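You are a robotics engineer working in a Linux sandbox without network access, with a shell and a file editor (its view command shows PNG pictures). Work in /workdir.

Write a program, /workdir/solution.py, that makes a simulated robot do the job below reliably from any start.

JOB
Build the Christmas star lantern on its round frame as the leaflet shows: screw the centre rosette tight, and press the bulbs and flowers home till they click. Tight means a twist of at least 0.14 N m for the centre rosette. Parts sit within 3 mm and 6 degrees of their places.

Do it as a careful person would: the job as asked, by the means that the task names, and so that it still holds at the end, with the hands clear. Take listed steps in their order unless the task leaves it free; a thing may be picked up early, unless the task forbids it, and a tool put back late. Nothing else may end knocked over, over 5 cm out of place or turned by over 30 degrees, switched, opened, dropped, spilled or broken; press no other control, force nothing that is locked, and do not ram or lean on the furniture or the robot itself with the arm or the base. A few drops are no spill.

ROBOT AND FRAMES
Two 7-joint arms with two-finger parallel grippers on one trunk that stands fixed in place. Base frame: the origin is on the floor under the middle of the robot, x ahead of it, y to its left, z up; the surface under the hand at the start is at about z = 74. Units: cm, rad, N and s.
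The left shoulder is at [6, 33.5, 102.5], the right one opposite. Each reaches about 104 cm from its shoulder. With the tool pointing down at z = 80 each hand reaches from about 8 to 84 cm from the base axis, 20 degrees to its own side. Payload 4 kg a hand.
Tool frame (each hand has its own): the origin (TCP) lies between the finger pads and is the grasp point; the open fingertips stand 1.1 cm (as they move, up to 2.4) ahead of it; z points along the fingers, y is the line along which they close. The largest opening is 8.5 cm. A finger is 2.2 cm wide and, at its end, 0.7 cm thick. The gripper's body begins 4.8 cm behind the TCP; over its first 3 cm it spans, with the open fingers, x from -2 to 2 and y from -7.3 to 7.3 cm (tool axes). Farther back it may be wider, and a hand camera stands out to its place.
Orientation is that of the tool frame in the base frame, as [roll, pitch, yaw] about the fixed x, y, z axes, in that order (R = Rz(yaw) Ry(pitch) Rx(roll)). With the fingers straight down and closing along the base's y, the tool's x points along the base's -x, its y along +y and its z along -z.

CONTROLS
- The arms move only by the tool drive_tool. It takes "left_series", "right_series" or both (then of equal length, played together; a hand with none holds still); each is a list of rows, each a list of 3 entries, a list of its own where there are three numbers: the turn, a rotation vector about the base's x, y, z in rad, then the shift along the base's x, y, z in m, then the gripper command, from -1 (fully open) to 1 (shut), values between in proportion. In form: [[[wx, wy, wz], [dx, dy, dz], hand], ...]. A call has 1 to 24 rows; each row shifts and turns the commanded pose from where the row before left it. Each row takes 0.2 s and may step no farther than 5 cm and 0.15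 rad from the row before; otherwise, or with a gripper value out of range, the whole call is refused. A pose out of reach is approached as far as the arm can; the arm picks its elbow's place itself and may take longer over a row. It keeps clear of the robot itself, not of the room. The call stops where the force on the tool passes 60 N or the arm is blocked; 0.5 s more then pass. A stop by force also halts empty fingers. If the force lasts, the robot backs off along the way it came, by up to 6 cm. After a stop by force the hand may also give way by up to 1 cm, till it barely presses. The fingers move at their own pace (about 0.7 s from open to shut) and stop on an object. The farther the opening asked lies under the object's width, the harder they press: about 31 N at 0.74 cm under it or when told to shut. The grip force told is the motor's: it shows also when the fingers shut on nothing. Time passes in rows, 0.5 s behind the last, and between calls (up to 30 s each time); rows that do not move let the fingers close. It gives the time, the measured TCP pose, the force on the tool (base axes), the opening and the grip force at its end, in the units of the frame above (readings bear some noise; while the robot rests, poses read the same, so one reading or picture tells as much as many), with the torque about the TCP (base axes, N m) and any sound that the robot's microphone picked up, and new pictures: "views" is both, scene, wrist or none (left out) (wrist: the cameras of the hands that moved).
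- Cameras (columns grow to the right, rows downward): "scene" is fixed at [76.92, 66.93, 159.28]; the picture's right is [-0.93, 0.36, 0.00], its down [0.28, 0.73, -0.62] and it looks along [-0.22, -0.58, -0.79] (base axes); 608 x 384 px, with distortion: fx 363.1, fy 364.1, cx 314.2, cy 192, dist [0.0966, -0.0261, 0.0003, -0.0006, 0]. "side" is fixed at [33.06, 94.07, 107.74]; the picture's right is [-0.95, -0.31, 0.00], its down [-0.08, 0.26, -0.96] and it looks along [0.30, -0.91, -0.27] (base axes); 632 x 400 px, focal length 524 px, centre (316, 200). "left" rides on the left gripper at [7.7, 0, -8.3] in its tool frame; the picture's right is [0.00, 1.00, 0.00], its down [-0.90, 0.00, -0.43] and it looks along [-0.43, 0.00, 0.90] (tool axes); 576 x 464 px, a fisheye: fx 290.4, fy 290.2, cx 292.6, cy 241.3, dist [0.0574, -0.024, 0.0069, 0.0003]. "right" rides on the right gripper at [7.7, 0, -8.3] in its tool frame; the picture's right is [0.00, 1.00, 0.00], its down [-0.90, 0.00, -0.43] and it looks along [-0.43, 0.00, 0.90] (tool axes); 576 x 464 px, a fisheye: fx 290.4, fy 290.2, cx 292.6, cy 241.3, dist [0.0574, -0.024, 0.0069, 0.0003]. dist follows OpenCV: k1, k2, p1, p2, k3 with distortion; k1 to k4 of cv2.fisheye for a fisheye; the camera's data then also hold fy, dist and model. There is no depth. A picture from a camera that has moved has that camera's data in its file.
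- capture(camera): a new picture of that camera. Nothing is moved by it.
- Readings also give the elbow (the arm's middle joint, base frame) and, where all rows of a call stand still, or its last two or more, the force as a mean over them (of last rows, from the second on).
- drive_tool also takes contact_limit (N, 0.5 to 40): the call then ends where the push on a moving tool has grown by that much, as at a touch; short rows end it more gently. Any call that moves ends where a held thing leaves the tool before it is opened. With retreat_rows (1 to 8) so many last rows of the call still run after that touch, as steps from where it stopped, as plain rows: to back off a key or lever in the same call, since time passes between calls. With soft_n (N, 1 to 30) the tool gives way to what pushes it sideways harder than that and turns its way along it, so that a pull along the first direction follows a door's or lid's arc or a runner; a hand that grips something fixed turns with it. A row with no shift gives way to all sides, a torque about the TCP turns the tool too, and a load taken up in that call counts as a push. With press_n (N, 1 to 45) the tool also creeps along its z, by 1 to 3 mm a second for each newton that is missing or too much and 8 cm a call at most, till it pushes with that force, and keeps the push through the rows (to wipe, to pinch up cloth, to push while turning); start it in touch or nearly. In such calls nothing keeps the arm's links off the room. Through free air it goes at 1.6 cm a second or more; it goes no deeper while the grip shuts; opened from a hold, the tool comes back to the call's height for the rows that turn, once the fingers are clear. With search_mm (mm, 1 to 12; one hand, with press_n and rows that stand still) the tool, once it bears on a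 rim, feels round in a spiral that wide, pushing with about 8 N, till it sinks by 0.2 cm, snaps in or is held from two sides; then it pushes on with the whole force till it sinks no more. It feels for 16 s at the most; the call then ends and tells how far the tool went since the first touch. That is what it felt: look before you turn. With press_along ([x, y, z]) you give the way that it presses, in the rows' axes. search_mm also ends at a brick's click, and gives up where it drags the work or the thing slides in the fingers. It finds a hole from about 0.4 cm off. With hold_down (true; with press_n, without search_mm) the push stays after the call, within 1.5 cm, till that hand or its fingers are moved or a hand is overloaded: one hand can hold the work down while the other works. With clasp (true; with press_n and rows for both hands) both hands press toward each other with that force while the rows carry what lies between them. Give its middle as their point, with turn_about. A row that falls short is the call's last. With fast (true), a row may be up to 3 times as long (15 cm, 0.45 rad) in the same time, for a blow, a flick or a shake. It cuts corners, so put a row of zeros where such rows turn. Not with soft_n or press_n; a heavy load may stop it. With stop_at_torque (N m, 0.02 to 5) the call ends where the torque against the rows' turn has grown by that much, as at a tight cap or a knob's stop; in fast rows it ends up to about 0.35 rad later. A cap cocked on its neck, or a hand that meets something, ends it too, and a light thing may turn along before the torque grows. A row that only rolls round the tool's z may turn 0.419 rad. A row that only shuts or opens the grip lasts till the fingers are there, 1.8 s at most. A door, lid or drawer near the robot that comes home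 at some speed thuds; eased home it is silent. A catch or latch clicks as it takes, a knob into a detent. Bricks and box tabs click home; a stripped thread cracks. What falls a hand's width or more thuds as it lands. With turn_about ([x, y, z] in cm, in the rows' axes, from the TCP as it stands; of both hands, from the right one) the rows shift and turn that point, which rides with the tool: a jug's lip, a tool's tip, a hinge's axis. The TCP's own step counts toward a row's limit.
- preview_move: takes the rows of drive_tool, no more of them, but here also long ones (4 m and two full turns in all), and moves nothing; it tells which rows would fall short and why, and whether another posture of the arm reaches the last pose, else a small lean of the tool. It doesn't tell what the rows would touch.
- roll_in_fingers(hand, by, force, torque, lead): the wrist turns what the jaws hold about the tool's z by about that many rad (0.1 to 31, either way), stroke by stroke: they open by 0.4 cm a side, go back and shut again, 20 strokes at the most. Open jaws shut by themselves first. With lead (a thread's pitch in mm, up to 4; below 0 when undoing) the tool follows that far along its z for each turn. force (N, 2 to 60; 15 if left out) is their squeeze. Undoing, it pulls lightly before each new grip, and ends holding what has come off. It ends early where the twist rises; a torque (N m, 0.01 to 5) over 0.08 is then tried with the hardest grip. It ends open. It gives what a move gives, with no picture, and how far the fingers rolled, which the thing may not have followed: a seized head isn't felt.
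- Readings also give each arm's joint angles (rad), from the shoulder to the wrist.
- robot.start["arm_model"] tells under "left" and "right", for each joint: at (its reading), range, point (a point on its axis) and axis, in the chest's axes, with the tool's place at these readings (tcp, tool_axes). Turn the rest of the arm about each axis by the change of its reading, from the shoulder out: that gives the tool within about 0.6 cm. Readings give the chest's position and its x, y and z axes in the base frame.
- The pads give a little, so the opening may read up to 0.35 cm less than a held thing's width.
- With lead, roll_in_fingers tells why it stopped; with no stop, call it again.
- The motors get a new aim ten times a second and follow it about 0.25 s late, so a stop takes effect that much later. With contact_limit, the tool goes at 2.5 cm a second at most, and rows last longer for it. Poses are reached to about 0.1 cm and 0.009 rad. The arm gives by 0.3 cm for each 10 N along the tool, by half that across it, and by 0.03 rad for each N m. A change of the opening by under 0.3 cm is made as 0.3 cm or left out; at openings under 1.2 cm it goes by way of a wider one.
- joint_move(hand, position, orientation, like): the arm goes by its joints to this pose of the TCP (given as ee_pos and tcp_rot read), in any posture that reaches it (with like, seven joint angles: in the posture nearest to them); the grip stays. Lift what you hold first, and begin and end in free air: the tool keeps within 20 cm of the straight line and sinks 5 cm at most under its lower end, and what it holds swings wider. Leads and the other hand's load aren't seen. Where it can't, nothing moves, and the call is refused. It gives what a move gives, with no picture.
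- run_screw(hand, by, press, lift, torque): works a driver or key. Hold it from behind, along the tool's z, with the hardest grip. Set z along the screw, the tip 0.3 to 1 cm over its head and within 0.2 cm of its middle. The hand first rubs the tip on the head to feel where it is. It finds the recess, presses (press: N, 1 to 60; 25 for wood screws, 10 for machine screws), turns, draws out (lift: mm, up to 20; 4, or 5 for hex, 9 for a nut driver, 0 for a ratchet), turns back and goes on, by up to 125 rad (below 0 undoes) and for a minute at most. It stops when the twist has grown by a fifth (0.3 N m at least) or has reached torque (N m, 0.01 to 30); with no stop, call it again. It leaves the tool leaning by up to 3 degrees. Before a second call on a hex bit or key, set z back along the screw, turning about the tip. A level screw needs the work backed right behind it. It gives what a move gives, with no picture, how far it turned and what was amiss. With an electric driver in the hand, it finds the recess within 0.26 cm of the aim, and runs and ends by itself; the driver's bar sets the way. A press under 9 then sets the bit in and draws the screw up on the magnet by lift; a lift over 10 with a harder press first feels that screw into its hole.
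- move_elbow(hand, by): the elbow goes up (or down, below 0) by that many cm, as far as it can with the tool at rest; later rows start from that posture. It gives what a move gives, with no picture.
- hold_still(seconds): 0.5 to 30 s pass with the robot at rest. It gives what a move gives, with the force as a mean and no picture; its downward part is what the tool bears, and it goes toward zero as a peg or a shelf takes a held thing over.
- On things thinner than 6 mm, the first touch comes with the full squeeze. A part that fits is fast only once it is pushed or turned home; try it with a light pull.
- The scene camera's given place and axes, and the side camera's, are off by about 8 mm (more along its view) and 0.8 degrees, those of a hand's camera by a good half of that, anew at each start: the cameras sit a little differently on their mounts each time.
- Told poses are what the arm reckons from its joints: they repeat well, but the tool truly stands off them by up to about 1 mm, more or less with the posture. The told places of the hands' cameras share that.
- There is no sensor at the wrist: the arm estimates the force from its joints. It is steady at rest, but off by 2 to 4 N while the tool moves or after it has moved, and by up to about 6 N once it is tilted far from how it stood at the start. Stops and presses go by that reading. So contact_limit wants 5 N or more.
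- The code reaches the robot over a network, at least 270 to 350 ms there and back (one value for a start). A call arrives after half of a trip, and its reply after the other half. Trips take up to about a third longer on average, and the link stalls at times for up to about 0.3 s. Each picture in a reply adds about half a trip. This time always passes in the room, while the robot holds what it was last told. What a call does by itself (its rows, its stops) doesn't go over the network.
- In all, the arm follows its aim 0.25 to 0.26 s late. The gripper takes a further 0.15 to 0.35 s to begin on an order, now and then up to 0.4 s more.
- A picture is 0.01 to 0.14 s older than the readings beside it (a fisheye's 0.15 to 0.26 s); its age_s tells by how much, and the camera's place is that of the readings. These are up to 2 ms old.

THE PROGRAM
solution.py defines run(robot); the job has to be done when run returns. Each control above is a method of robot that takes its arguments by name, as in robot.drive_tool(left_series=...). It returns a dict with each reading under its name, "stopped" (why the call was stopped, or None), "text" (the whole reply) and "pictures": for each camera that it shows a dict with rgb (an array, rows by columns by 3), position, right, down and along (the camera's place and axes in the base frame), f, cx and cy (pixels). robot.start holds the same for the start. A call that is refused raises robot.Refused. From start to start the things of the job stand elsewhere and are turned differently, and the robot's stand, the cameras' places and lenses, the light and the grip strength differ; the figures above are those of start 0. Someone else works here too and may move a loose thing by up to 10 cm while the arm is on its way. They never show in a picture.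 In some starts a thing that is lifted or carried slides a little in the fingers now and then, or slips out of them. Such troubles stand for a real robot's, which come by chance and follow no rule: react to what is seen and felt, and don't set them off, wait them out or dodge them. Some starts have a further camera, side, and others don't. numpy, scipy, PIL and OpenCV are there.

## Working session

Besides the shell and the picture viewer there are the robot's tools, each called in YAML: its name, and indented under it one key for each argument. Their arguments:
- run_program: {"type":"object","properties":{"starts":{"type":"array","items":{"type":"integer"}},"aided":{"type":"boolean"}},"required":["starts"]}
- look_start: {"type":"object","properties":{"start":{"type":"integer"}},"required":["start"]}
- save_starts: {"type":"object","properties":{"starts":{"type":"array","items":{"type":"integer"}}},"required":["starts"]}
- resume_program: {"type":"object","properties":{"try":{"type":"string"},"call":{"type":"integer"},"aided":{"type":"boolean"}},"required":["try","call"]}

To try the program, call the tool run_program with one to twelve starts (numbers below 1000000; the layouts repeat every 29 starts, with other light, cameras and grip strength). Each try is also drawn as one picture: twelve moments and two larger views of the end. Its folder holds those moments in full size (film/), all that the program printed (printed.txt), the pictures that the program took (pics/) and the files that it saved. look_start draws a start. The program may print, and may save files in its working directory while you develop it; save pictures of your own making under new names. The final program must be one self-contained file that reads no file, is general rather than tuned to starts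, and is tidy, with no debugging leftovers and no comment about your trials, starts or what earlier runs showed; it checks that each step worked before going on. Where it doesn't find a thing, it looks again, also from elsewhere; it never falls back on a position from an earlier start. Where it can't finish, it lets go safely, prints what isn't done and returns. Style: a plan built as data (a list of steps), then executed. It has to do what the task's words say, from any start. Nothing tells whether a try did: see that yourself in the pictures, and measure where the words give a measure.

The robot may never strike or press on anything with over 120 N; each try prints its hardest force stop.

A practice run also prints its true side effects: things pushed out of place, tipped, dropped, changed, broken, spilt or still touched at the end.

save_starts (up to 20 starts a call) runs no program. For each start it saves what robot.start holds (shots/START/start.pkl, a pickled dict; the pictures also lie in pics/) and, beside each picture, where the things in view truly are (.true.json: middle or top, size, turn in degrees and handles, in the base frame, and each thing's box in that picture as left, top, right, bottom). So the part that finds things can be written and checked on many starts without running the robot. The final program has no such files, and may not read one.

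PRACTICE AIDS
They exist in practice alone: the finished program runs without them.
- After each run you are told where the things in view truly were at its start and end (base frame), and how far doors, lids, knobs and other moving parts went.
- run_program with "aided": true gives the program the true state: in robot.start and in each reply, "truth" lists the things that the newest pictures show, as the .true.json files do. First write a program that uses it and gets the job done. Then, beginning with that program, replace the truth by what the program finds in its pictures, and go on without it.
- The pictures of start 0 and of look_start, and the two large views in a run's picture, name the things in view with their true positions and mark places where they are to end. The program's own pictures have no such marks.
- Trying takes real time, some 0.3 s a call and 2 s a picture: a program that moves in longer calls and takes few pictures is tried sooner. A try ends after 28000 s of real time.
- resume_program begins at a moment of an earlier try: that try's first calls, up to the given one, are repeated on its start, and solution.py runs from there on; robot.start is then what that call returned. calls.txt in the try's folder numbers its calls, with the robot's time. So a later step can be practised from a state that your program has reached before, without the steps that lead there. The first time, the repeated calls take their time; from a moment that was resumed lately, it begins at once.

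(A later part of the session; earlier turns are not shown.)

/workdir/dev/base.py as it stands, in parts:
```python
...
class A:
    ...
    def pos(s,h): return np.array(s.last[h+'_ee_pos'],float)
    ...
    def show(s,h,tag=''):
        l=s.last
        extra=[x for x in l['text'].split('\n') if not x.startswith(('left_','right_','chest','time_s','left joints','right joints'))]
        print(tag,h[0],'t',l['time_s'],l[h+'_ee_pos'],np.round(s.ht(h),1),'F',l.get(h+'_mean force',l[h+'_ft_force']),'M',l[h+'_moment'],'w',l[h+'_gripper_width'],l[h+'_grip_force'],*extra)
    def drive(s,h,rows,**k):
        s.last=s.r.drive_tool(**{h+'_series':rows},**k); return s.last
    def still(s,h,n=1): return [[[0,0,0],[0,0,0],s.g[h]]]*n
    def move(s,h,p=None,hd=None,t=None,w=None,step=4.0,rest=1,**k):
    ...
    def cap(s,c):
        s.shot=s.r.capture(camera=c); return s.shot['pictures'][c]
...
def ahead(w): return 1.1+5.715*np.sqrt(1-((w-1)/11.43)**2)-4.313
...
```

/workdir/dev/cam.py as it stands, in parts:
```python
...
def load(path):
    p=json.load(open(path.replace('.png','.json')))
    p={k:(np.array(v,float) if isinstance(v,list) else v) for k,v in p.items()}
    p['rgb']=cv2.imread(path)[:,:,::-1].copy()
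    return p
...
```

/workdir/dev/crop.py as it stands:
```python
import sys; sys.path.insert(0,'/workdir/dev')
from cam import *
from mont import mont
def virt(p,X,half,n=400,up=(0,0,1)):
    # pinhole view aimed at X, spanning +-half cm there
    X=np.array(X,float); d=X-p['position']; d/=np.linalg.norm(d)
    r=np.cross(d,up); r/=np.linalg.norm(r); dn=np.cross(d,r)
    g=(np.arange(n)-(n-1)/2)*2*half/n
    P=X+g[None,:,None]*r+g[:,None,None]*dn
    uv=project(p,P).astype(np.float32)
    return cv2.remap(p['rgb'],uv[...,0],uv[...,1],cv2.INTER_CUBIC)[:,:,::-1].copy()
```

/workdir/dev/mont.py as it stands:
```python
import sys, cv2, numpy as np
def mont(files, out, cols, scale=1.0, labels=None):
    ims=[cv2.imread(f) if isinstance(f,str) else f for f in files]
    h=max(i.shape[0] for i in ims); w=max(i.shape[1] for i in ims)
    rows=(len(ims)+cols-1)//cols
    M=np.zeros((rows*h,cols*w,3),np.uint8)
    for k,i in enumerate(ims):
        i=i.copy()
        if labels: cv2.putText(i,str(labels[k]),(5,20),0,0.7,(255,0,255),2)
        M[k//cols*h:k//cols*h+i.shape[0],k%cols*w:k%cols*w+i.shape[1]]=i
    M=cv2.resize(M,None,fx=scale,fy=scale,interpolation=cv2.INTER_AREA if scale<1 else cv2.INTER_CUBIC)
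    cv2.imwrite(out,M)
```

run_program:
  starts: [0]

```text
start 0: the program ran to its end; ended at 167 s after 100 calls; force stops 0; side effects: none; picture: runs/008_start0/film.png
truly, at the start (base frame, cm): round lantern frame middle [64.5, 4.8, 76.1], turned -88.0 degrees; star point middle [57.4, 46.1, 75.4], turned -90.0 degrees; star point middle [57.9, 37.6, 75.4], turned -87.0 degrees; star point middle [58.4, 29.2, 75.4], turned -84.0 degrees; star point middle [71.3, 42.8, 75.4], turned 90.0 degrees; star point middle [71.8, 34.2, 75.4], turned 93.0 degrees; lantern bulb middle [74.7, -18.7, 77.0], turned -92.0 degrees; shell flower middle [55.7, -19.1, 75.5], turned -92.0 degrees; lantern bulb middle [74.6, -23.2, 77.0], turned -92.0 degrees; shell flower middle [55.5, -27.1, 75.5], turned -92.0 degrees; lantern bulb middle [74.5, -27.7, 77.0], turned -92.0 degrees; shell flower middle [55.2, -35.1, 75.5], turned -92.0 degrees; lantern bulb middle [74.3, -32.2, 77.0], turned -92.0 degrees; shell flower middle [65.2, -19.4, 75.5], turned -92.0 degrees; lantern bulb middle [74.2, -36.7, 77.0], turned -92.0 degrees; shell flower middle [65.0, -27.4, 75.5], turned -92.0 degrees
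truly, at the end (base frame, cm): round lantern frame middle [64.5, 4.9, 76.1], turned -88.0 degrees; star point middle [57.4, 46.1, 75.4], turned -90.0 degrees; star point middle [57.9, 37.6, 75.4], turned -87.0 degrees; star point middle [58.4, 29.2, 75.4], turned -84.0 degrees; star point middle [71.3, 42.8, 75.4], turned 90.0 degrees; star point middle [71.8, 34.2, 75.4], turned 93.0 degrees; lantern bulb middle [73.5, 7.1, 76.4], turned 147.0 degrees; shell flower middle [55.7, -19.2, 75.5], turned -92.0 degrees; lantern bulb middle [65.4, 11.2, 78.2], turned -66.0 degrees; shell flower middle [72.1, 11.5, 76.4], turned -64.0 degrees; lantern bulb middle [74.4, -27.7, 77.0], turned -92.0 degrees; shell flower middle [59.9, 15.0, 76.3], turned -62.0 degrees; lantern bulb middle [74.3, -32.2, 77.0], turned -92.0 degrees; shell flower middle [52.7, 4.5, 76.3], turned -62.0 degrees; lantern bulb middle [74.2, -36.7, 77.0], turned -92.0 degrees; shell flower middle [64.9, -27.4, 75.5], turned -92.0 degrees
 30.6 the right tool went since the first touch: [-0.39, -0.2, -0.86] heard: snap stopped in row 5 (right hand): it sank and bears again, or is held from two sides; the commanded pose is now the measured one
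open r t 81.1 [58.72, 14.34, 78.06] [29.9 33.3] F [0.8, 1.93, -2.45] M [-0.1, 0.03, 0.14] w 6.05 0.1
at [ 63.96 -19.38  77.42] r t 90.1 [63.99, -19.38, 77.36] [-0.1 29.9] F [1.9, 0.9, -3.6] M [-0.11, 0.08, 0.1] w 6.05 0.0
shut r t 92.2 [64.0, -19.38, 77.41] [-0.1 30. ] F [1.95, 0.96, -3.52] M [-0.13, 0.1, 0.1] w 4.29 31.2
hover [51.53  3.92 79.62] r t 98.7 [51.54, 3.84, 79.58] [30.1 29.9] F [-0.14, 1.9, -2.53] M [-0.25, 0.09, 0.09] w 4.29 30.3
press r t 103.1 [51.69, 3.9, 78.2] [30. 31.] F [-4.66, -2.87, 14.06] M [-0.25, -0.11, 0.05] w 4.29 30.7 heard: snap
open r t 106.4 [51.68, 3.88, 78.21] [30. 31.] F [-1.35, 0.45, -1.32] M [-0.23, -0.01, -0.02] w 6.05 0.1
at [ 73.36 -18.68  78.9 ] r t 115.6 [73.29, -18.66, 78.92] [ 0.1 29.8] F [0.1, 1.6, -2.1] M [-0.26, -0.06, -0.04] w 3.44 0.0
shut r t 117.8 [73.3, -18.66, 78.94] [ 0.1 29.8] F [0.16, 1.58, -2.13] M [-0.27, -0.09, -0.04] w 2.0 30.7
hover [69.06  4.37 81.9 ] r t 124.3 [69.15, 4.33, 81.83] [30.  30.1] F [0.0, 1.54, -2.66] M [-0.27, 0.07, 0.08] w 2.0 30.2
down [69.06  4.37 79.5 ] r t 129.3 [69.56, 4.62, 81.08] [30.  31.7] F [-3.66, -0.9, 17.12] M [-0.02, -0.16, 0.05] w 2.0 30.9
open r t 132.2 [69.56, 4.6, 81.08] [30.1 31.7] F [-1.45, 0.1, -1.51] M [-0.19, 0.0, 0.04] w 3.36 0.1
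at [ 73.26 -23.18  79.4 ] r t 140.8 [73.26, -23.14, 79.35] [-0.2 30. ] F [0.9, 0.7, -2.8] M [-0.05, 0.13, 0.12] w 3.36 0.0
shut r t 143.3 [73.27, -23.13, 79.4] [-0. 30.] F [0.71, 0.57, -2.65] M [-0.06, 0.08, 0.13] w 2.0 30.7
hover [64.45 10.61 82.4 ] r t 150.0 [64.5, 10.62, 82.39] [29.9 29.8] F [0.24, 1.41, -3.53] M [0.01, -0.06, 0.11] w 2.0 30.9
touch [64.45 10.61 80.  ] r t 153.0 [64.55, 10.69, 81.63] [29.9 29.8] F [1.0, 1.4, -1.3] M [-0.13, 0.06, 0.08] w 2.0 31.1 stopped in row 5 (right hand): the force on the tool changed by as much as was asked; the commanded pose now lies on the row's line, as far along as the tool got
search r t 162.2 [64.11, 10.5, 79.81] [30.1 38. ] F [-0.75, 0.36, 8.8] M [-0.42, 0.1, -0.11] w 2.0 31.1 the right tool went since the first touch: [-0.48, -0.2, -1.82] heard: snap stopped in row 5 (right hand): it sank and bears again, or is held from two sides; the commanded pose is now the measured one
open r t 164.7 [64.11, 10.5, 79.81] [30.2 37.9] F [-0.21, 2.36, -0.65] M [-0.52, 0.23, -0.14] w 3.36 0.0
```

```bash
cd /workdir; head -27 runs/008_start0/printed.txt | cut -c1-200; python3 -c "
import sys,glob; sys.path.insert(0,'dev')
from mont import *
fs=sorted(glob.glob('runs/008_start0/pics/*right.png'))
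fs=[f for f in fs if '000_' not in f]
mont([cv2.imread(f)[100:,100:480] for f in fs],'dev/m2.png',5,0.8,[f[-13:] for f in fs])
"
```

```text
0 [55.06, -21.94, 84.05] [-3.138, -0.524, 0.351] [-0.1, 1.0, -1.3]
0 [55.06, -21.94, 84.04] [-3.138, -0.524, 0.351] [-0.1, 1.0, -1.4]
0.03 [55.06, -21.94, 84.05] [-3.138, -0.524, 0.351] [-0.1, 0.9, -1.4]
0.03 [55.16, -21.98, 84.03] [-3.138, -0.524, 0.351] [-0.3, 1.5, -2.0]
0.03 [55.15, -21.97, 84.04] [-3.138, -0.524, 0.351] [-0.4, 1.5, -2.0]
0.03 [55.15, -21.97, 84.03] [-3.138, -0.524, 0.351] [-0.4, 1.5, -2.0]
0 [55.15, -21.98, 84.03] [-3.138, -0.524, 0.351] [-0.4, 1.5, -2.0]
-0.03 [55.15, -21.98, 84.04] [-3.138, -0.524, 0.351] [-0.4, 1.5, -2.0]
-0.03 [55.15, -21.98, 84.03] [-3.138, -0.524, 0.351] [-0.3, 1.5, -2.0]
-0.03 [55.15, -21.98, 84.03] [-3.138, -0.524, 0.351] [-0.4, 1.5, -2.0]
-0.03 [55.05, -21.94, 84.06] [-3.138, -0.524, 0.351] [0.0, 1.8, -2.1]
0 [55.06, -21.94, 84.05] [-3.138, -0.524, 0.351] [0.0, 1.9, -2.0]
0.5 [55.54, -21.91, 84.07] [-3.138, -0.524, 0.351] [0.1, 2.0, -3.2]
-0.5 [55.08, -21.98, 84.04] [-3.138, -0.524, 0.351] [-1.1, 1.8, -2.9]
3 [58.0, -21.98, 84.01] [-3.138, -0.522, 0.351] [-0.4, 1.0, -2.4]
-3 [55.05, -21.95, 84.02] [-3.138, -0.523, 0.351] [0.3, 1.7, -3.5]
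at [ 54.26 -27.08  77.42] r t 34.1 [54.19, -27.07, 77.42] [-0.2 30. ] F [-0.5, 0.9, -2.6] M [-0.15, -0.15, 0.15] w 6.05 0.0
shut r t 36.4 [54.21, -27.08, 77.45] [-0.2 29.9] F [-0.57, 1.65, -2.44] M [-0.36, -0.13, 0.0] w 4.29 30.7
hover [71.11 10.91 79.62] r t 43.7 [71.14, 10.85, 79.64] [30.1 29.7] F [0.42, 0.74, -2.52] M [-0.16, -0.1, -0.03] w 4.29 31.4
down [71.11 10.91 78.22] r t 48.8 [71.05, 10.82, 78.32] [30.  30.3] F [-10.1, -6.05, 12.95] M [-0.08, -0.05, 0.07] w 4.29 31.0
open r t 51.7 [71.05, 10.82, 78.27] [30.  30.3] F [-0.67, 0.05, -2.1] M [-0.11, -0.21, 0.05] w 6.05 0.1
at [ 53.96 -35.08  77.42] r t 61.6 [53.95, -35.08, 77.33] [-0.4 29.9] F [0.2, 1.2, -2.3] M [-0.2, 0.03, 0.24] w 6.05 0.0
shut r t 63.9 [53.99, -35.08, 77.34] [-0.3 29.9] F [1.0, 0.92, -2.98] M [-0.26, 0.0, 0.18] w 4.29 30.6
hover [59.03 14.53 79.62] r t 71.7 [59.08, 14.45, 79.56] [30. 30.] F [0.51, 0.99, -2.81] M [-0.22, 0.09, 0.05] w 4.29 30.2
touch [59.03 14.53 78.22] r t 74.7 [59.08, 14.51, 78.97] [30. 30.] F [-1.9, 0.3, -2.3] M [-0.14, -0.13, -0.06] w 4.29 30.8 stopped in row 5 (right hand): the force on the tool changed by as much as wa
search r t 78.6 [58.73, 14.34, 78.07] [29.9 33.3] F [-3.15, -1.01, 8.25] M [-0.11, -0.01, 0.14] w 4.29 30.6 the right tool went since the first touch: [-0.39, -0.2, -0.86] heard: snap stopped in row 5
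open r t 81.1 [58.72, 14.34, 78.06] [29.9 33.3] F [0.8, 1.93, -2.45] M [-0.1, 0.03, 0.14] w 6.05 0.1
```

View /workdir/dev/m2.png

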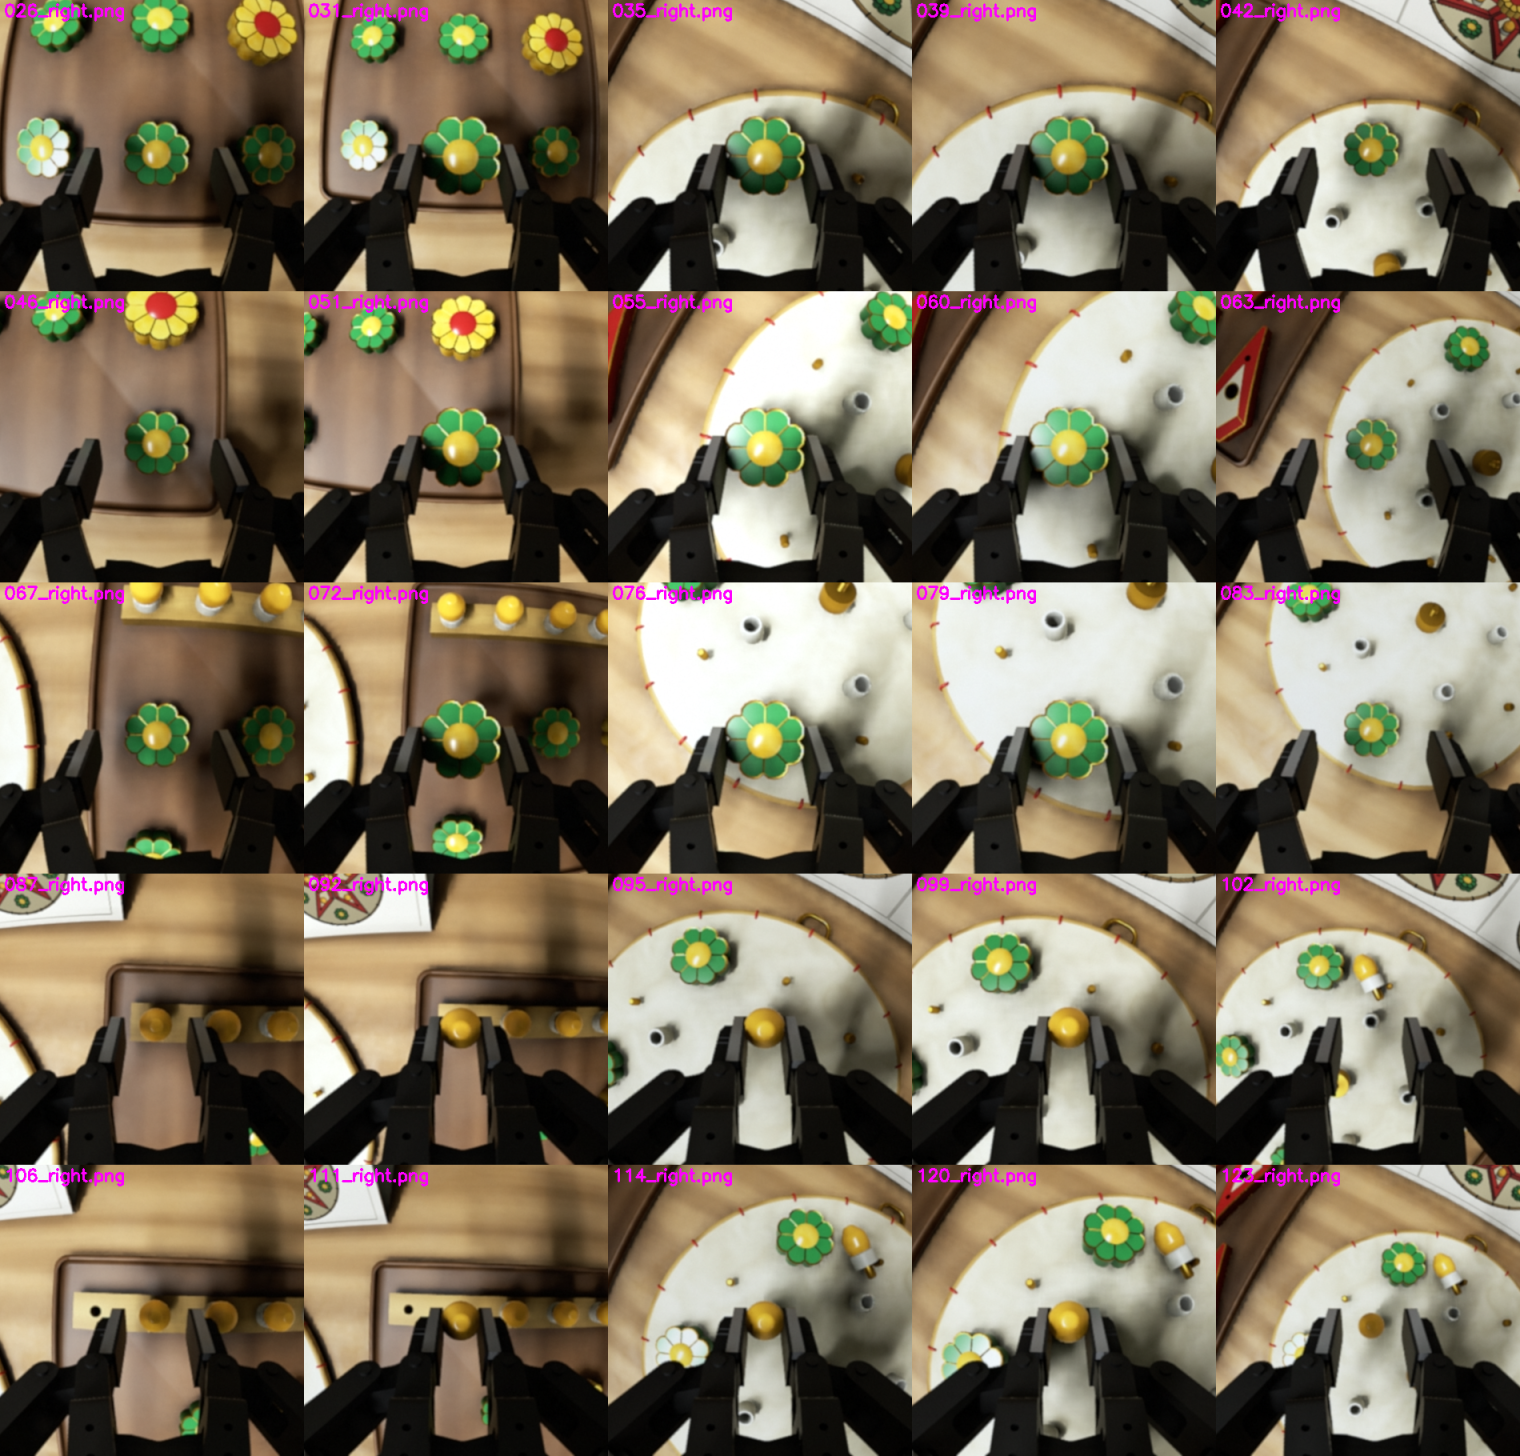

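```bash
cd /workdir; cat > dev/e5.py <<'E'
def run(robot):
    a=A(robot); h='right'
    c=np.array([63.35,4.80,77.0]); yaw=1.64
    a.move('left',[45,35,100])
    foot=np.array([64.6,-35.45,74.6]); hd=18-2+72
    p=foot+Z*(0.5+ahead(5.2))
    a.move(h,p+Z*8,hd,0,w=7.2); a.move(h,p+Z*3,hd,0,rest=2); a.cap(h)
    a.move(h,p,hd,0,step=1.5); a.show(h,'at '+str(p.round(2)))
    a.move(h,w=0,rest=3); a.show(h,'shut')
    a.move(h,p+Z*8,rest=2); a.cap(h)
    q=c+p-foot
    a.move(h,q+Z*6,hd,0)
    a.move(h,q+Z*1.8,hd,0,rest=2); a.show(h,'hover '+str(q.round(2))); a.cap(h); a.cap('side')
    a.move(h,a.pos(h)-Z*2.0,step=0.25,rest=2,contact_limit=6); a.show(h,'touch')
    a.drive(h,a.still(h,5),press_n=10,search_mm=4); a.show(h,'search'); a.cap(h)
    print(a.last['text'])
    for i in range(4):
        a.last=robot.roll_in_fingers(hand=h,by=6.3,force=15,torque=0.2,lead=1.0); a.show(h,'roll'); print([k for k in a.last if not k.startswith(('left_','right_'))]); a.cap(h); a.cap('side')
E
cat dev/base.py dev/e5.py > solution.py
```

```text
(no output)
```

run_program:
  starts: [0]

```text
start 0: the program ran to its end; ended at 174 s after 27 calls; force stops 0; side effects: none; picture: runs/009_start0/film.png
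truly, at the start (base frame, cm): round lantern frame middle [64.5, 4.8, 76.1], turned -88.0 degrees; star point middle [57.4, 46.1, 75.4], turned -90.0 degrees; star point middle [57.9, 37.6, 75.4], turned -87.0 degrees; star point middle [58.4, 29.2, 75.4], turned -84.0 degrees; star point middle [71.3, 42.8, 75.4], turned 90.0 degrees; star point middle [71.8, 34.2, 75.4], turned 93.0 degrees; lantern bulb middle [74.7, -18.7, 77.0], turned -92.0 degrees; shell flower middle [55.7, -19.1, 75.5], turned -92.0 degrees; lantern bulb middle [74.6, -23.2, 77.0], turned -92.0 degrees; shell flower middle [55.5, -27.1, 75.5], turned -92.0 degrees; lantern bulb middle [74.5, -27.7, 77.0], turned -92.0 degrees; shell flower middle [55.2, -35.1, 75.5], turned -92.0 degrees; lantern bulb middle [74.3, -32.2, 77.0], turned -92.0 degrees; shell flower middle [65.2, -19.4, 75.5], turned -92.0 degrees; lantern bulb middle [74.2, -36.7, 77.0], turned -92.0 degrees; shell flower middle [65.0, -27.4, 75.5], turned -92.0 degrees
truly, at the end (base frame, cm): round lantern frame middle [63.6, 4.1, 76.1], turned -89.0 degrees; star point middle [57.4, 46.1, 75.4], turned -90.0 degrees; star point middle [57.9, 37.6, 75.4], turned -87.0 degrees; star point middle [58.4, 29.2, 75.4], turned -84.0 degrees; star point middle [71.3, 42.8, 75.4], turned 90.0 degrees; star point middle [71.8, 34.2, 75.4], turned 93.0 degrees; lantern bulb middle [74.7, -18.7, 77.0], turned -92.0 degrees; shell flower middle [55.7, -19.1, 75.5], turned -92.0 degrees; lantern bulb middle [74.6, -23.2, 77.0], turned -92.0 degrees; shell flower middle [55.5, -27.1, 75.5], turned -92.0 degrees; lantern bulb middle [74.5, -27.7, 77.0], turned -92.0 degrees; shell flower middle [55.2, -35.1, 75.5], turned -92.0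 degrees; lantern bulb middle [74.3, -32.2, 77.0], turned -92.0 degrees; shell flower middle [65.2, -19.4, 75.5], turned -92.0 degrees; lantern bulb middle [74.2, -36.7, 77.0], turned -92.0 degrees; shell flower middle [65.0, -27.4, 75.5], turned -92.0 degrees
12] w 5.28 30.8
hover [63.35  4.8  79.6 ] r t 19.9 [63.4, 4.79, 81.45] [88.1 -0.4] F [-0.66, 0.95, -1.96] M [-0.12, -0.11, 0.28] w 5.28 30.7
touch r t 23.8 [63.44, 4.77, 80.02] [88.  -0.4] F [-0.3, 1.5, -0.3] M [-0.16, -0.17, 0.23] w 5.28 30.4 stopped in row 9 (right hand): the force on the tool changed by as much as was asked; the commanded pose now lies on the row's line, as far along as the tool got
search r t 39.5 [62.82, 3.93, 79.82] [87.8  0.4] F [-0.08, 0.74, 6.15] M [-0.05, 0.24, 0.18] w 5.28 30.9 the right tool went since the first touch: [-0.63, -0.82, -0.17]
time_s: 39.5
left_ee_pos: [44.96, 35.0, 99.98]
left_tcp_rot: [-3.14, 0.0, -3.138]
left_ft_force: [-1.2, 0.8, -0.2]
left_mean force: [-0.44, 0.94, -1.56]
left_moment: [-0.28, -0.16, 0.04]
left_gripper_width: 8.51
left_grip_force: 0.1
left_joint angles: [-0.63, 0.333, -0.763, 1.714, 0.243, 1.192, 2.941]
left_elbow: [16.4, 41.41, 142.4]
right_ee_pos: [62.82, 3.93, 79.82]
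right_tcp_rot: [3.131, -0.007, 1.532]
right_ft_force: [7.4, -0.6, 7.3]
right_mean force: [-0.08, 0.74, 6.15]
right_moment: [-0.05, 0.24, 0.18]
right_gripper_width: 5.28
right_grip_force: 30.9
right_joint angles: [0.438, 1.15, -0.435, 0.785, 0.417, 1.257, 0.777]
right_elbow: [40.89, -17.31, 119.91]
right joints allow a turn about the tool's z of: [4.189, -2.443]
the right tool went since the first touch: [-0.63, -0.82, -0.17]
chest position: [0.0, -0.0, 102.48]
chest axes: [[1.0, 0.0, 0.0], [0.0, 1.0, 0.0], [0.0, 0.0, 1.0]]
roll r t 62.7 [62.86, 4.15, 79.7] [-92.7  -0.3] F [-0.44, 0.06, -1.62] M [-0.19, -0.06, 0.2] w 6.56 0.0 fingers rolled: 6.301 strokes: 3
['stopped', 'text', 'time_s', 'chest position', 'chest axes', 'fingers rolled', 'strokes', 'pictures']
roll r t 97.1 [62.77, 4.01, 79.7] [-93.6  -0.5] F [0.09, 0.26, -0.9] M [-0.16, 0.11, 0.02] w 6.59 0.1 fingers rolled: 6.301 strokes: 3
['stopped', 'text', 'time_s', 'chest position', 'chest axes', 'fingers rolled', 'strokes', 'pictures']
roll r t 130.8 [62.73, 4.08, 79.69] [-94.7   0. ] F [-0.34, 0.02, -1.42] M [-0.18, 0.07, 0.12] w 6.56 0.1 fingers rolled: 6.301 strokes: 3
['stopped', 'text', 'time_s', 'chest position', 'chest axes', 'fingers rolled', 'strokes', 'pictures']
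roll r t 172.2 [62.73, 4.01, 79.55] [-27.9   0.9] F [-0.68, 0.68, -1.83] M [-0.07, -0.01, 0.01] w 6.56 0.1 fingers rolled: 5.672 strokes: 4 stopped: the twist at the wrist rose to the torque asked for
['stopped', 'text', 'time_s', 'chest position', 'chest axes', 'fingers rolled', 'strokes', 'pictures']
```

```bash
cd /workdir; cat runs/009_start0/calls.txt | tr '\n' ';'; python3 -c "
import sys,glob; sys.path.insert(0,'dev')
from crop import *
fs=sorted(glob.glob('runs/009_start0/pics/*.png'))
fs=[f for f in fs if '000_' not in f]
mont([cv2.imread(f)[64:,88:488] if 'right' in f else virt(load(f),[63,4.5,79],7) for f in fs],'dev/m2.png',5,0.85,[f[-13:] for f in fs])
"
```

```text
1 2.1 s drive_tool;2 5.8 s drive_tool;3 7.5 s drive_tool;4 7.8 s capture;5 9.9 s drive_tool;6 12.2 s drive_tool;7 14.1 s drive_tool;8 14.6 s capture;9 18.2 s drive_tool;10 19.9 s drive_tool;11 20.3 s capture;12 20.9 s capture;13 23.8 s drive_tool;14 39.5 s drive_tool;15 39.9 s capture;16 62.7 s roll_in_fingers;17 63.1 s capture;18 63.7 s capture;19 97.1 s roll_in_fingers;20 97.5 s capture;21 98.0 s capture;22 130.8 s roll_in_fingers;23 131.2 s capture;24 131.8 s capture;25 172.2 s roll_in_fingers;26 172.7 s capture;27 173.2 s capture;
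```

View /workdir/dev/m2.png

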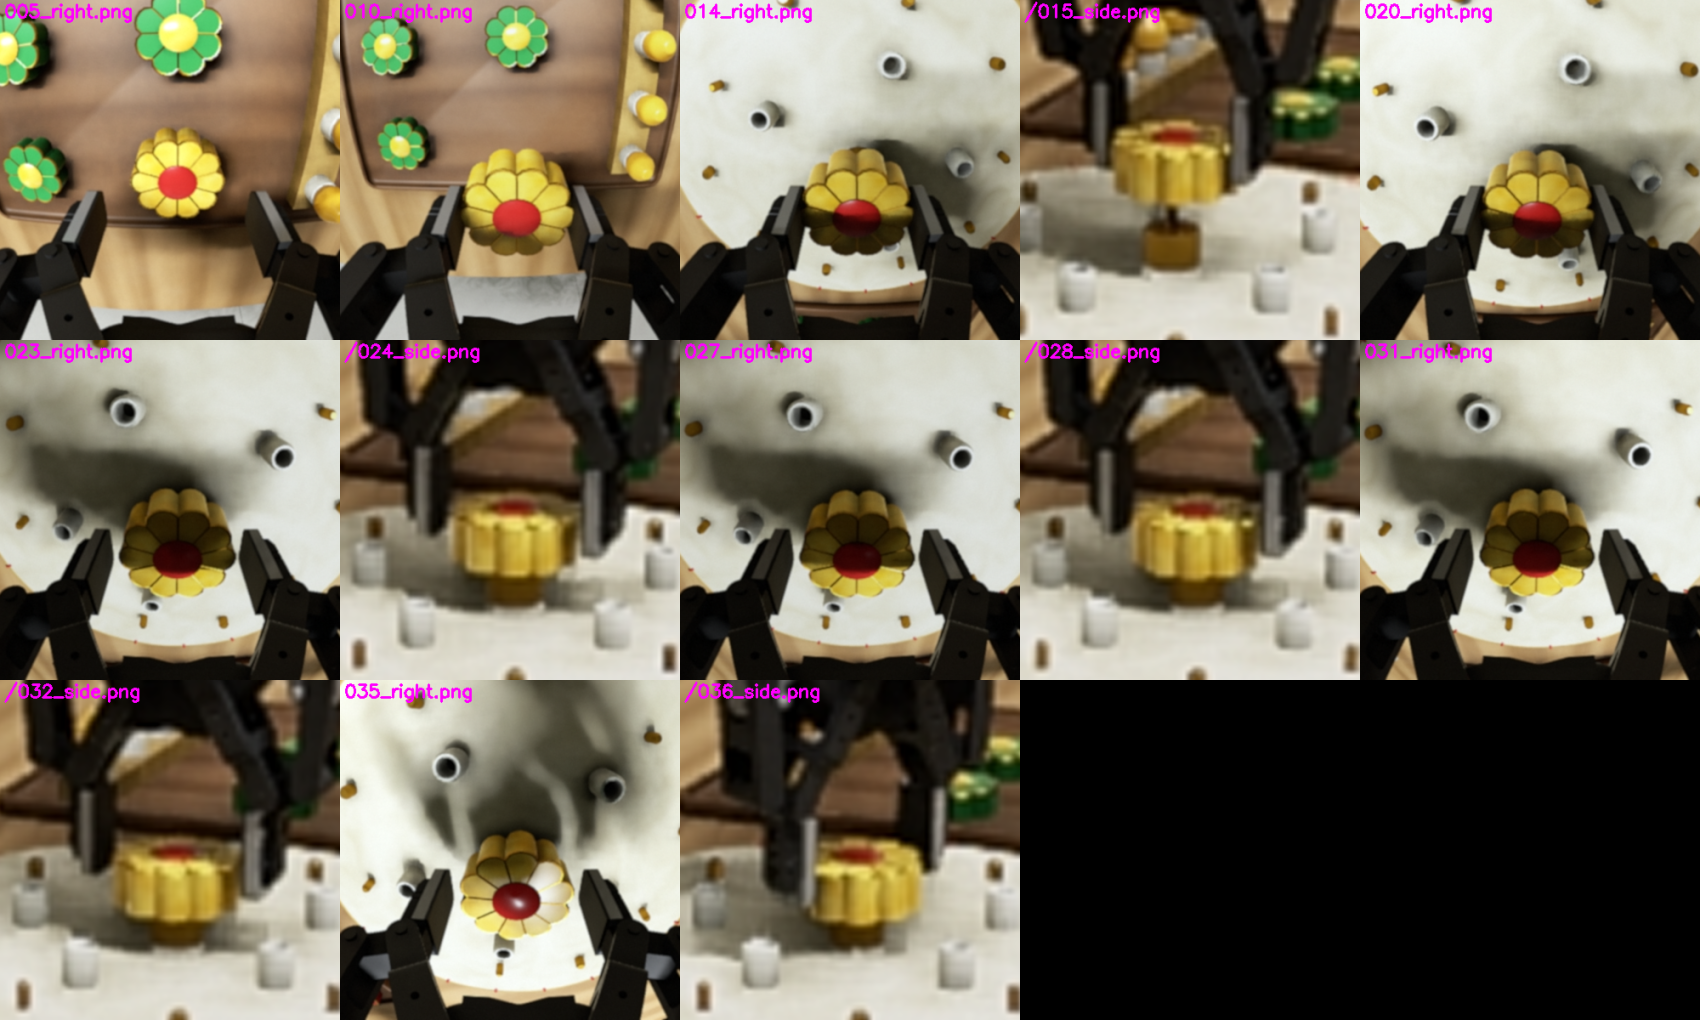

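```bash
cd /workdir; cat > dev/e6.py <<'E'
def run(robot):
    a=A(robot); h='right'
    a.show(h); a.cap(h)
    def turn(deg,n=1,**k):
        a.drive(h,[[[0,0,-np.radians(deg)/n],[0,0,0],a.g[h]]]*n+a.still(h,2),**k); a.show(h,'turn %g'%deg)
    turn(-20,3); turn(5); turn(5); turn(2); turn(2); turn(2);turn(2)
    a.move(h,w=0,rest=3); a.show(h,'shut')
    for i in range(10): turn(2)
    a.cap(h)
    a.move(h,w=6.5,rest=3); a.show(h,'open')
    turn(2);turn(2); a.cap(h)
E
cat dev/base.py dev/e6.py > solution.py
```

```text
(no output)
```

resume_program:
  try: "009_start0"
  call: 25

```text
start 0: the program ran to its end; ended at 207 s after 24 calls; force stops 0; side effects: none; picture: runs/010_start0/film.png
truly, at the start (base frame, cm): round lantern frame middle [64.5, 4.8, 76.1], turned -88.0 degrees; star point middle [57.4, 46.1, 75.4], turned -90.0 degrees; star point middle [57.9, 37.6, 75.4], turned -87.0 degrees; star point middle [58.4, 29.2, 75.4], turned -84.0 degrees; star point middle [71.3, 42.8, 75.4], turned 90.0 degrees; star point middle [71.8, 34.2, 75.4], turned 93.0 degrees; lantern bulb middle [74.7, -18.7, 77.0], turned -92.0 degrees; shell flower middle [55.7, -19.1, 75.5], turned -92.0 degrees; lantern bulb middle [74.6, -23.2, 77.0], turned -92.0 degrees; shell flower middle [55.5, -27.1, 75.5], turned -92.0 degrees; lantern bulb middle [74.5, -27.7, 77.0], turned -92.0 degrees; shell flower middle [55.2, -35.1, 75.5], turned -92.0 degrees; lantern bulb middle [74.3, -32.2, 77.0], turned -92.0 degrees; shell flower middle [65.2, -19.4, 75.5], turned -92.0 degrees; lantern bulb middle [74.2, -36.7, 77.0], turned -92.0 degrees; shell flower middle [65.0, -27.4, 75.5], turned -92.0 degrees
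truly, at the end (base frame, cm): round lantern frame middle [63.6, 4.1, 76.1], turned -89.0 degrees; star point middle [57.4, 46.1, 75.4], turned -90.0 degrees; star point middle [57.9, 37.6, 75.4], turned -87.0 degrees; star point middle [58.4, 29.2, 75.4], turned -84.0 degrees; star point middle [71.3, 42.8, 75.4], turned 90.0 degrees; star point middle [71.8, 34.2, 75.4], turned 93.0 degrees; lantern bulb middle [74.7, -18.7, 77.0], turned -92.0 degrees; shell flower middle [55.7, -19.1, 75.5], turned -92.0 degrees; lantern bulb middle [74.6, -23.2, 77.0], turned -92.0 degrees; shell flower middle [55.5, -27.1, 75.5], turned -92.0 degrees; lantern bulb middle [74.5, -27.7, 77.0], turned -92.0 degrees; shell flower middle [55.2, -35.1, 75.5], turned -92.0 degrees; lantern bulb middle [74.3, -32.2, 77.0], turned -92.0 degrees; shell flower middle [65.2, -19.4, 75.5], turned -92.0 degrees; lantern bulb middle [74.2, -36.7, 77.0], turned -92.0 degrees; shell flower middle [65.0, -27.4, 75.5], turned -92.0 degrees
 r t 172.2 [62.75, 4.02, 79.55] [-27.9   0.9] F [-0.68, 0.68, -1.83] M [-0.07, -0.01, 0.01] w 6.56 0.0 fingers rolled: 5.672 strokes: 4 stopped: the twist at the wrist rose to the torque asked for
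turn -20 r t 174.8 [62.78, 4.0, 79.55] [-7.7  0.9] F [0.02, 0.38, -0.98] M [-0.14, 0.13, 0.16] w 6.56 0.1
turn 5 r t 176.3 [62.78, 4.01, 79.56] [-12.6   1. ] F [-0.13, -0.67, -1.8] M [-0.01, 0.03, 0.17] w 6.56 0.1
turn 5 r t 177.9 [62.73, 4.03, 79.56] [-18.    0.9] F [-0.71, 0.19, -1.33] M [-0.14, 0.04, -0.11] w 6.56 0.1
turn 2 r t 179.4 [62.72, 4.03, 79.53] [-19.8   0.9] F [-0.69, 0.27, -1.16] M [-0.02, -0.03, -0.05] w 6.56 0.1
turn 2 r t 180.9 [62.72, 4.03, 79.53] [-21.8   0.9] F [0.52, 1.22, -1.23] M [-0.15, 0.2, -0.06] w 6.56 0.0
turn 2 r t 182.3 [62.73, 4.01, 79.53] [-24.    0.9] F [-0.52, 0.79, -1.83] M [-0.1, 0.06, -0.01] w 6.56 0.1
turn 2 r t 183.8 [62.73, 4.01, 79.53] [-25.8   0.9] F [-0.57, -0.13, -1.57] M [0.02, 0.01, 0.05] w 6.56 0.0
shut r t 185.9 [62.74, 4.04, 79.55] [-25.8   0.9] F [-0.69, 0.27, -1.23] M [-0.07, 0.0, 0.04] w 5.28 30.3
turn 2 r t 187.4 [62.74, 4.04, 79.55] [-27.5   0.9] F [-0.62, -0.84, -0.71] M [0.08, 0.08, 0.23] w 5.28 31.4
turn 2 r t 188.9 [62.74, 4.04, 79.55] [-29.5   0.9] F [-1.06, -0.79, -0.84] M [0.07, 0.16, 0.29] w 5.28 31.1
turn 2 r t 190.4 [62.74, 4.04, 79.55] [-30.9   0.9] F [-0.72, -0.02, -0.99] M [-0.18, 0.13, 0.63] w 5.28 31.3
turn 2 r t 191.9 [62.72, 4.05, 79.54] [-32.7   1. ] F [-0.81, -0.26, -0.9] M [-0.22, 0.0, 0.66] w 5.28 30.5
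turn 2 r t 193.4 [62.74, 4.03, 79.54] [-35.   1.] F [-0.97, 0.18, -1.1] M [-0.32, -0.11, 0.61] w 5.28 30.7
turn 2 r t 194.9 [62.74, 4.03, 79.55] [-37.2   1.1] F [-1.09, -0.2, -1.59] M [-0.15, -0.06, 0.51] w 5.25 29.6
turn 2 r t 196.3 [62.73, 4.03, 79.55] [-39.2   1.1] F [-0.06, -0.91, -2.29] M [0.03, 0.12, 0.37] w 5.25 29.2
turn 2 r t 197.8 [62.73, 4.03, 79.55] [-41.2   1.1] F [0.18, -1.11, -1.66] M [0.0, 0.19, 0.26] w 5.2 29.0
turn 2 r t 199.4 [62.74, 4.02, 79.56] [-43.4   1.1] F [0.44, -0.07, -1.72] M [-0.14, 0.19, 0.08] w 5.15 27.7
turn 2 r t 200.9 [62.74, 4.03, 79.57] [-45.6   1.1] F [0.0, 0.16, -1.58] M [-0.07, 0.09, 0.07] w 5.12 26.8
open r t 203.8 [62.74, 4.03, 79.57] [-46.1   1.1] F [-0.12, 0.26, -1.75] M [-0.1, 0.05, -0.06] w 6.56 0.1
turn 2 r t 205.3 [62.75, 4.0, 79.58] [-47.8   1.1] F [-0.61, 0.06, -2.18] M [-0.04, 0.03, 0.0] w 6.56 0.0
turn 2 r t 206.8 [62.75, 4.0, 79.58] [-49.8   1.1] F [-0.8, -0.01, -2.33] M [0.0, 0.04, -0.07] w 6.56 0.0
```

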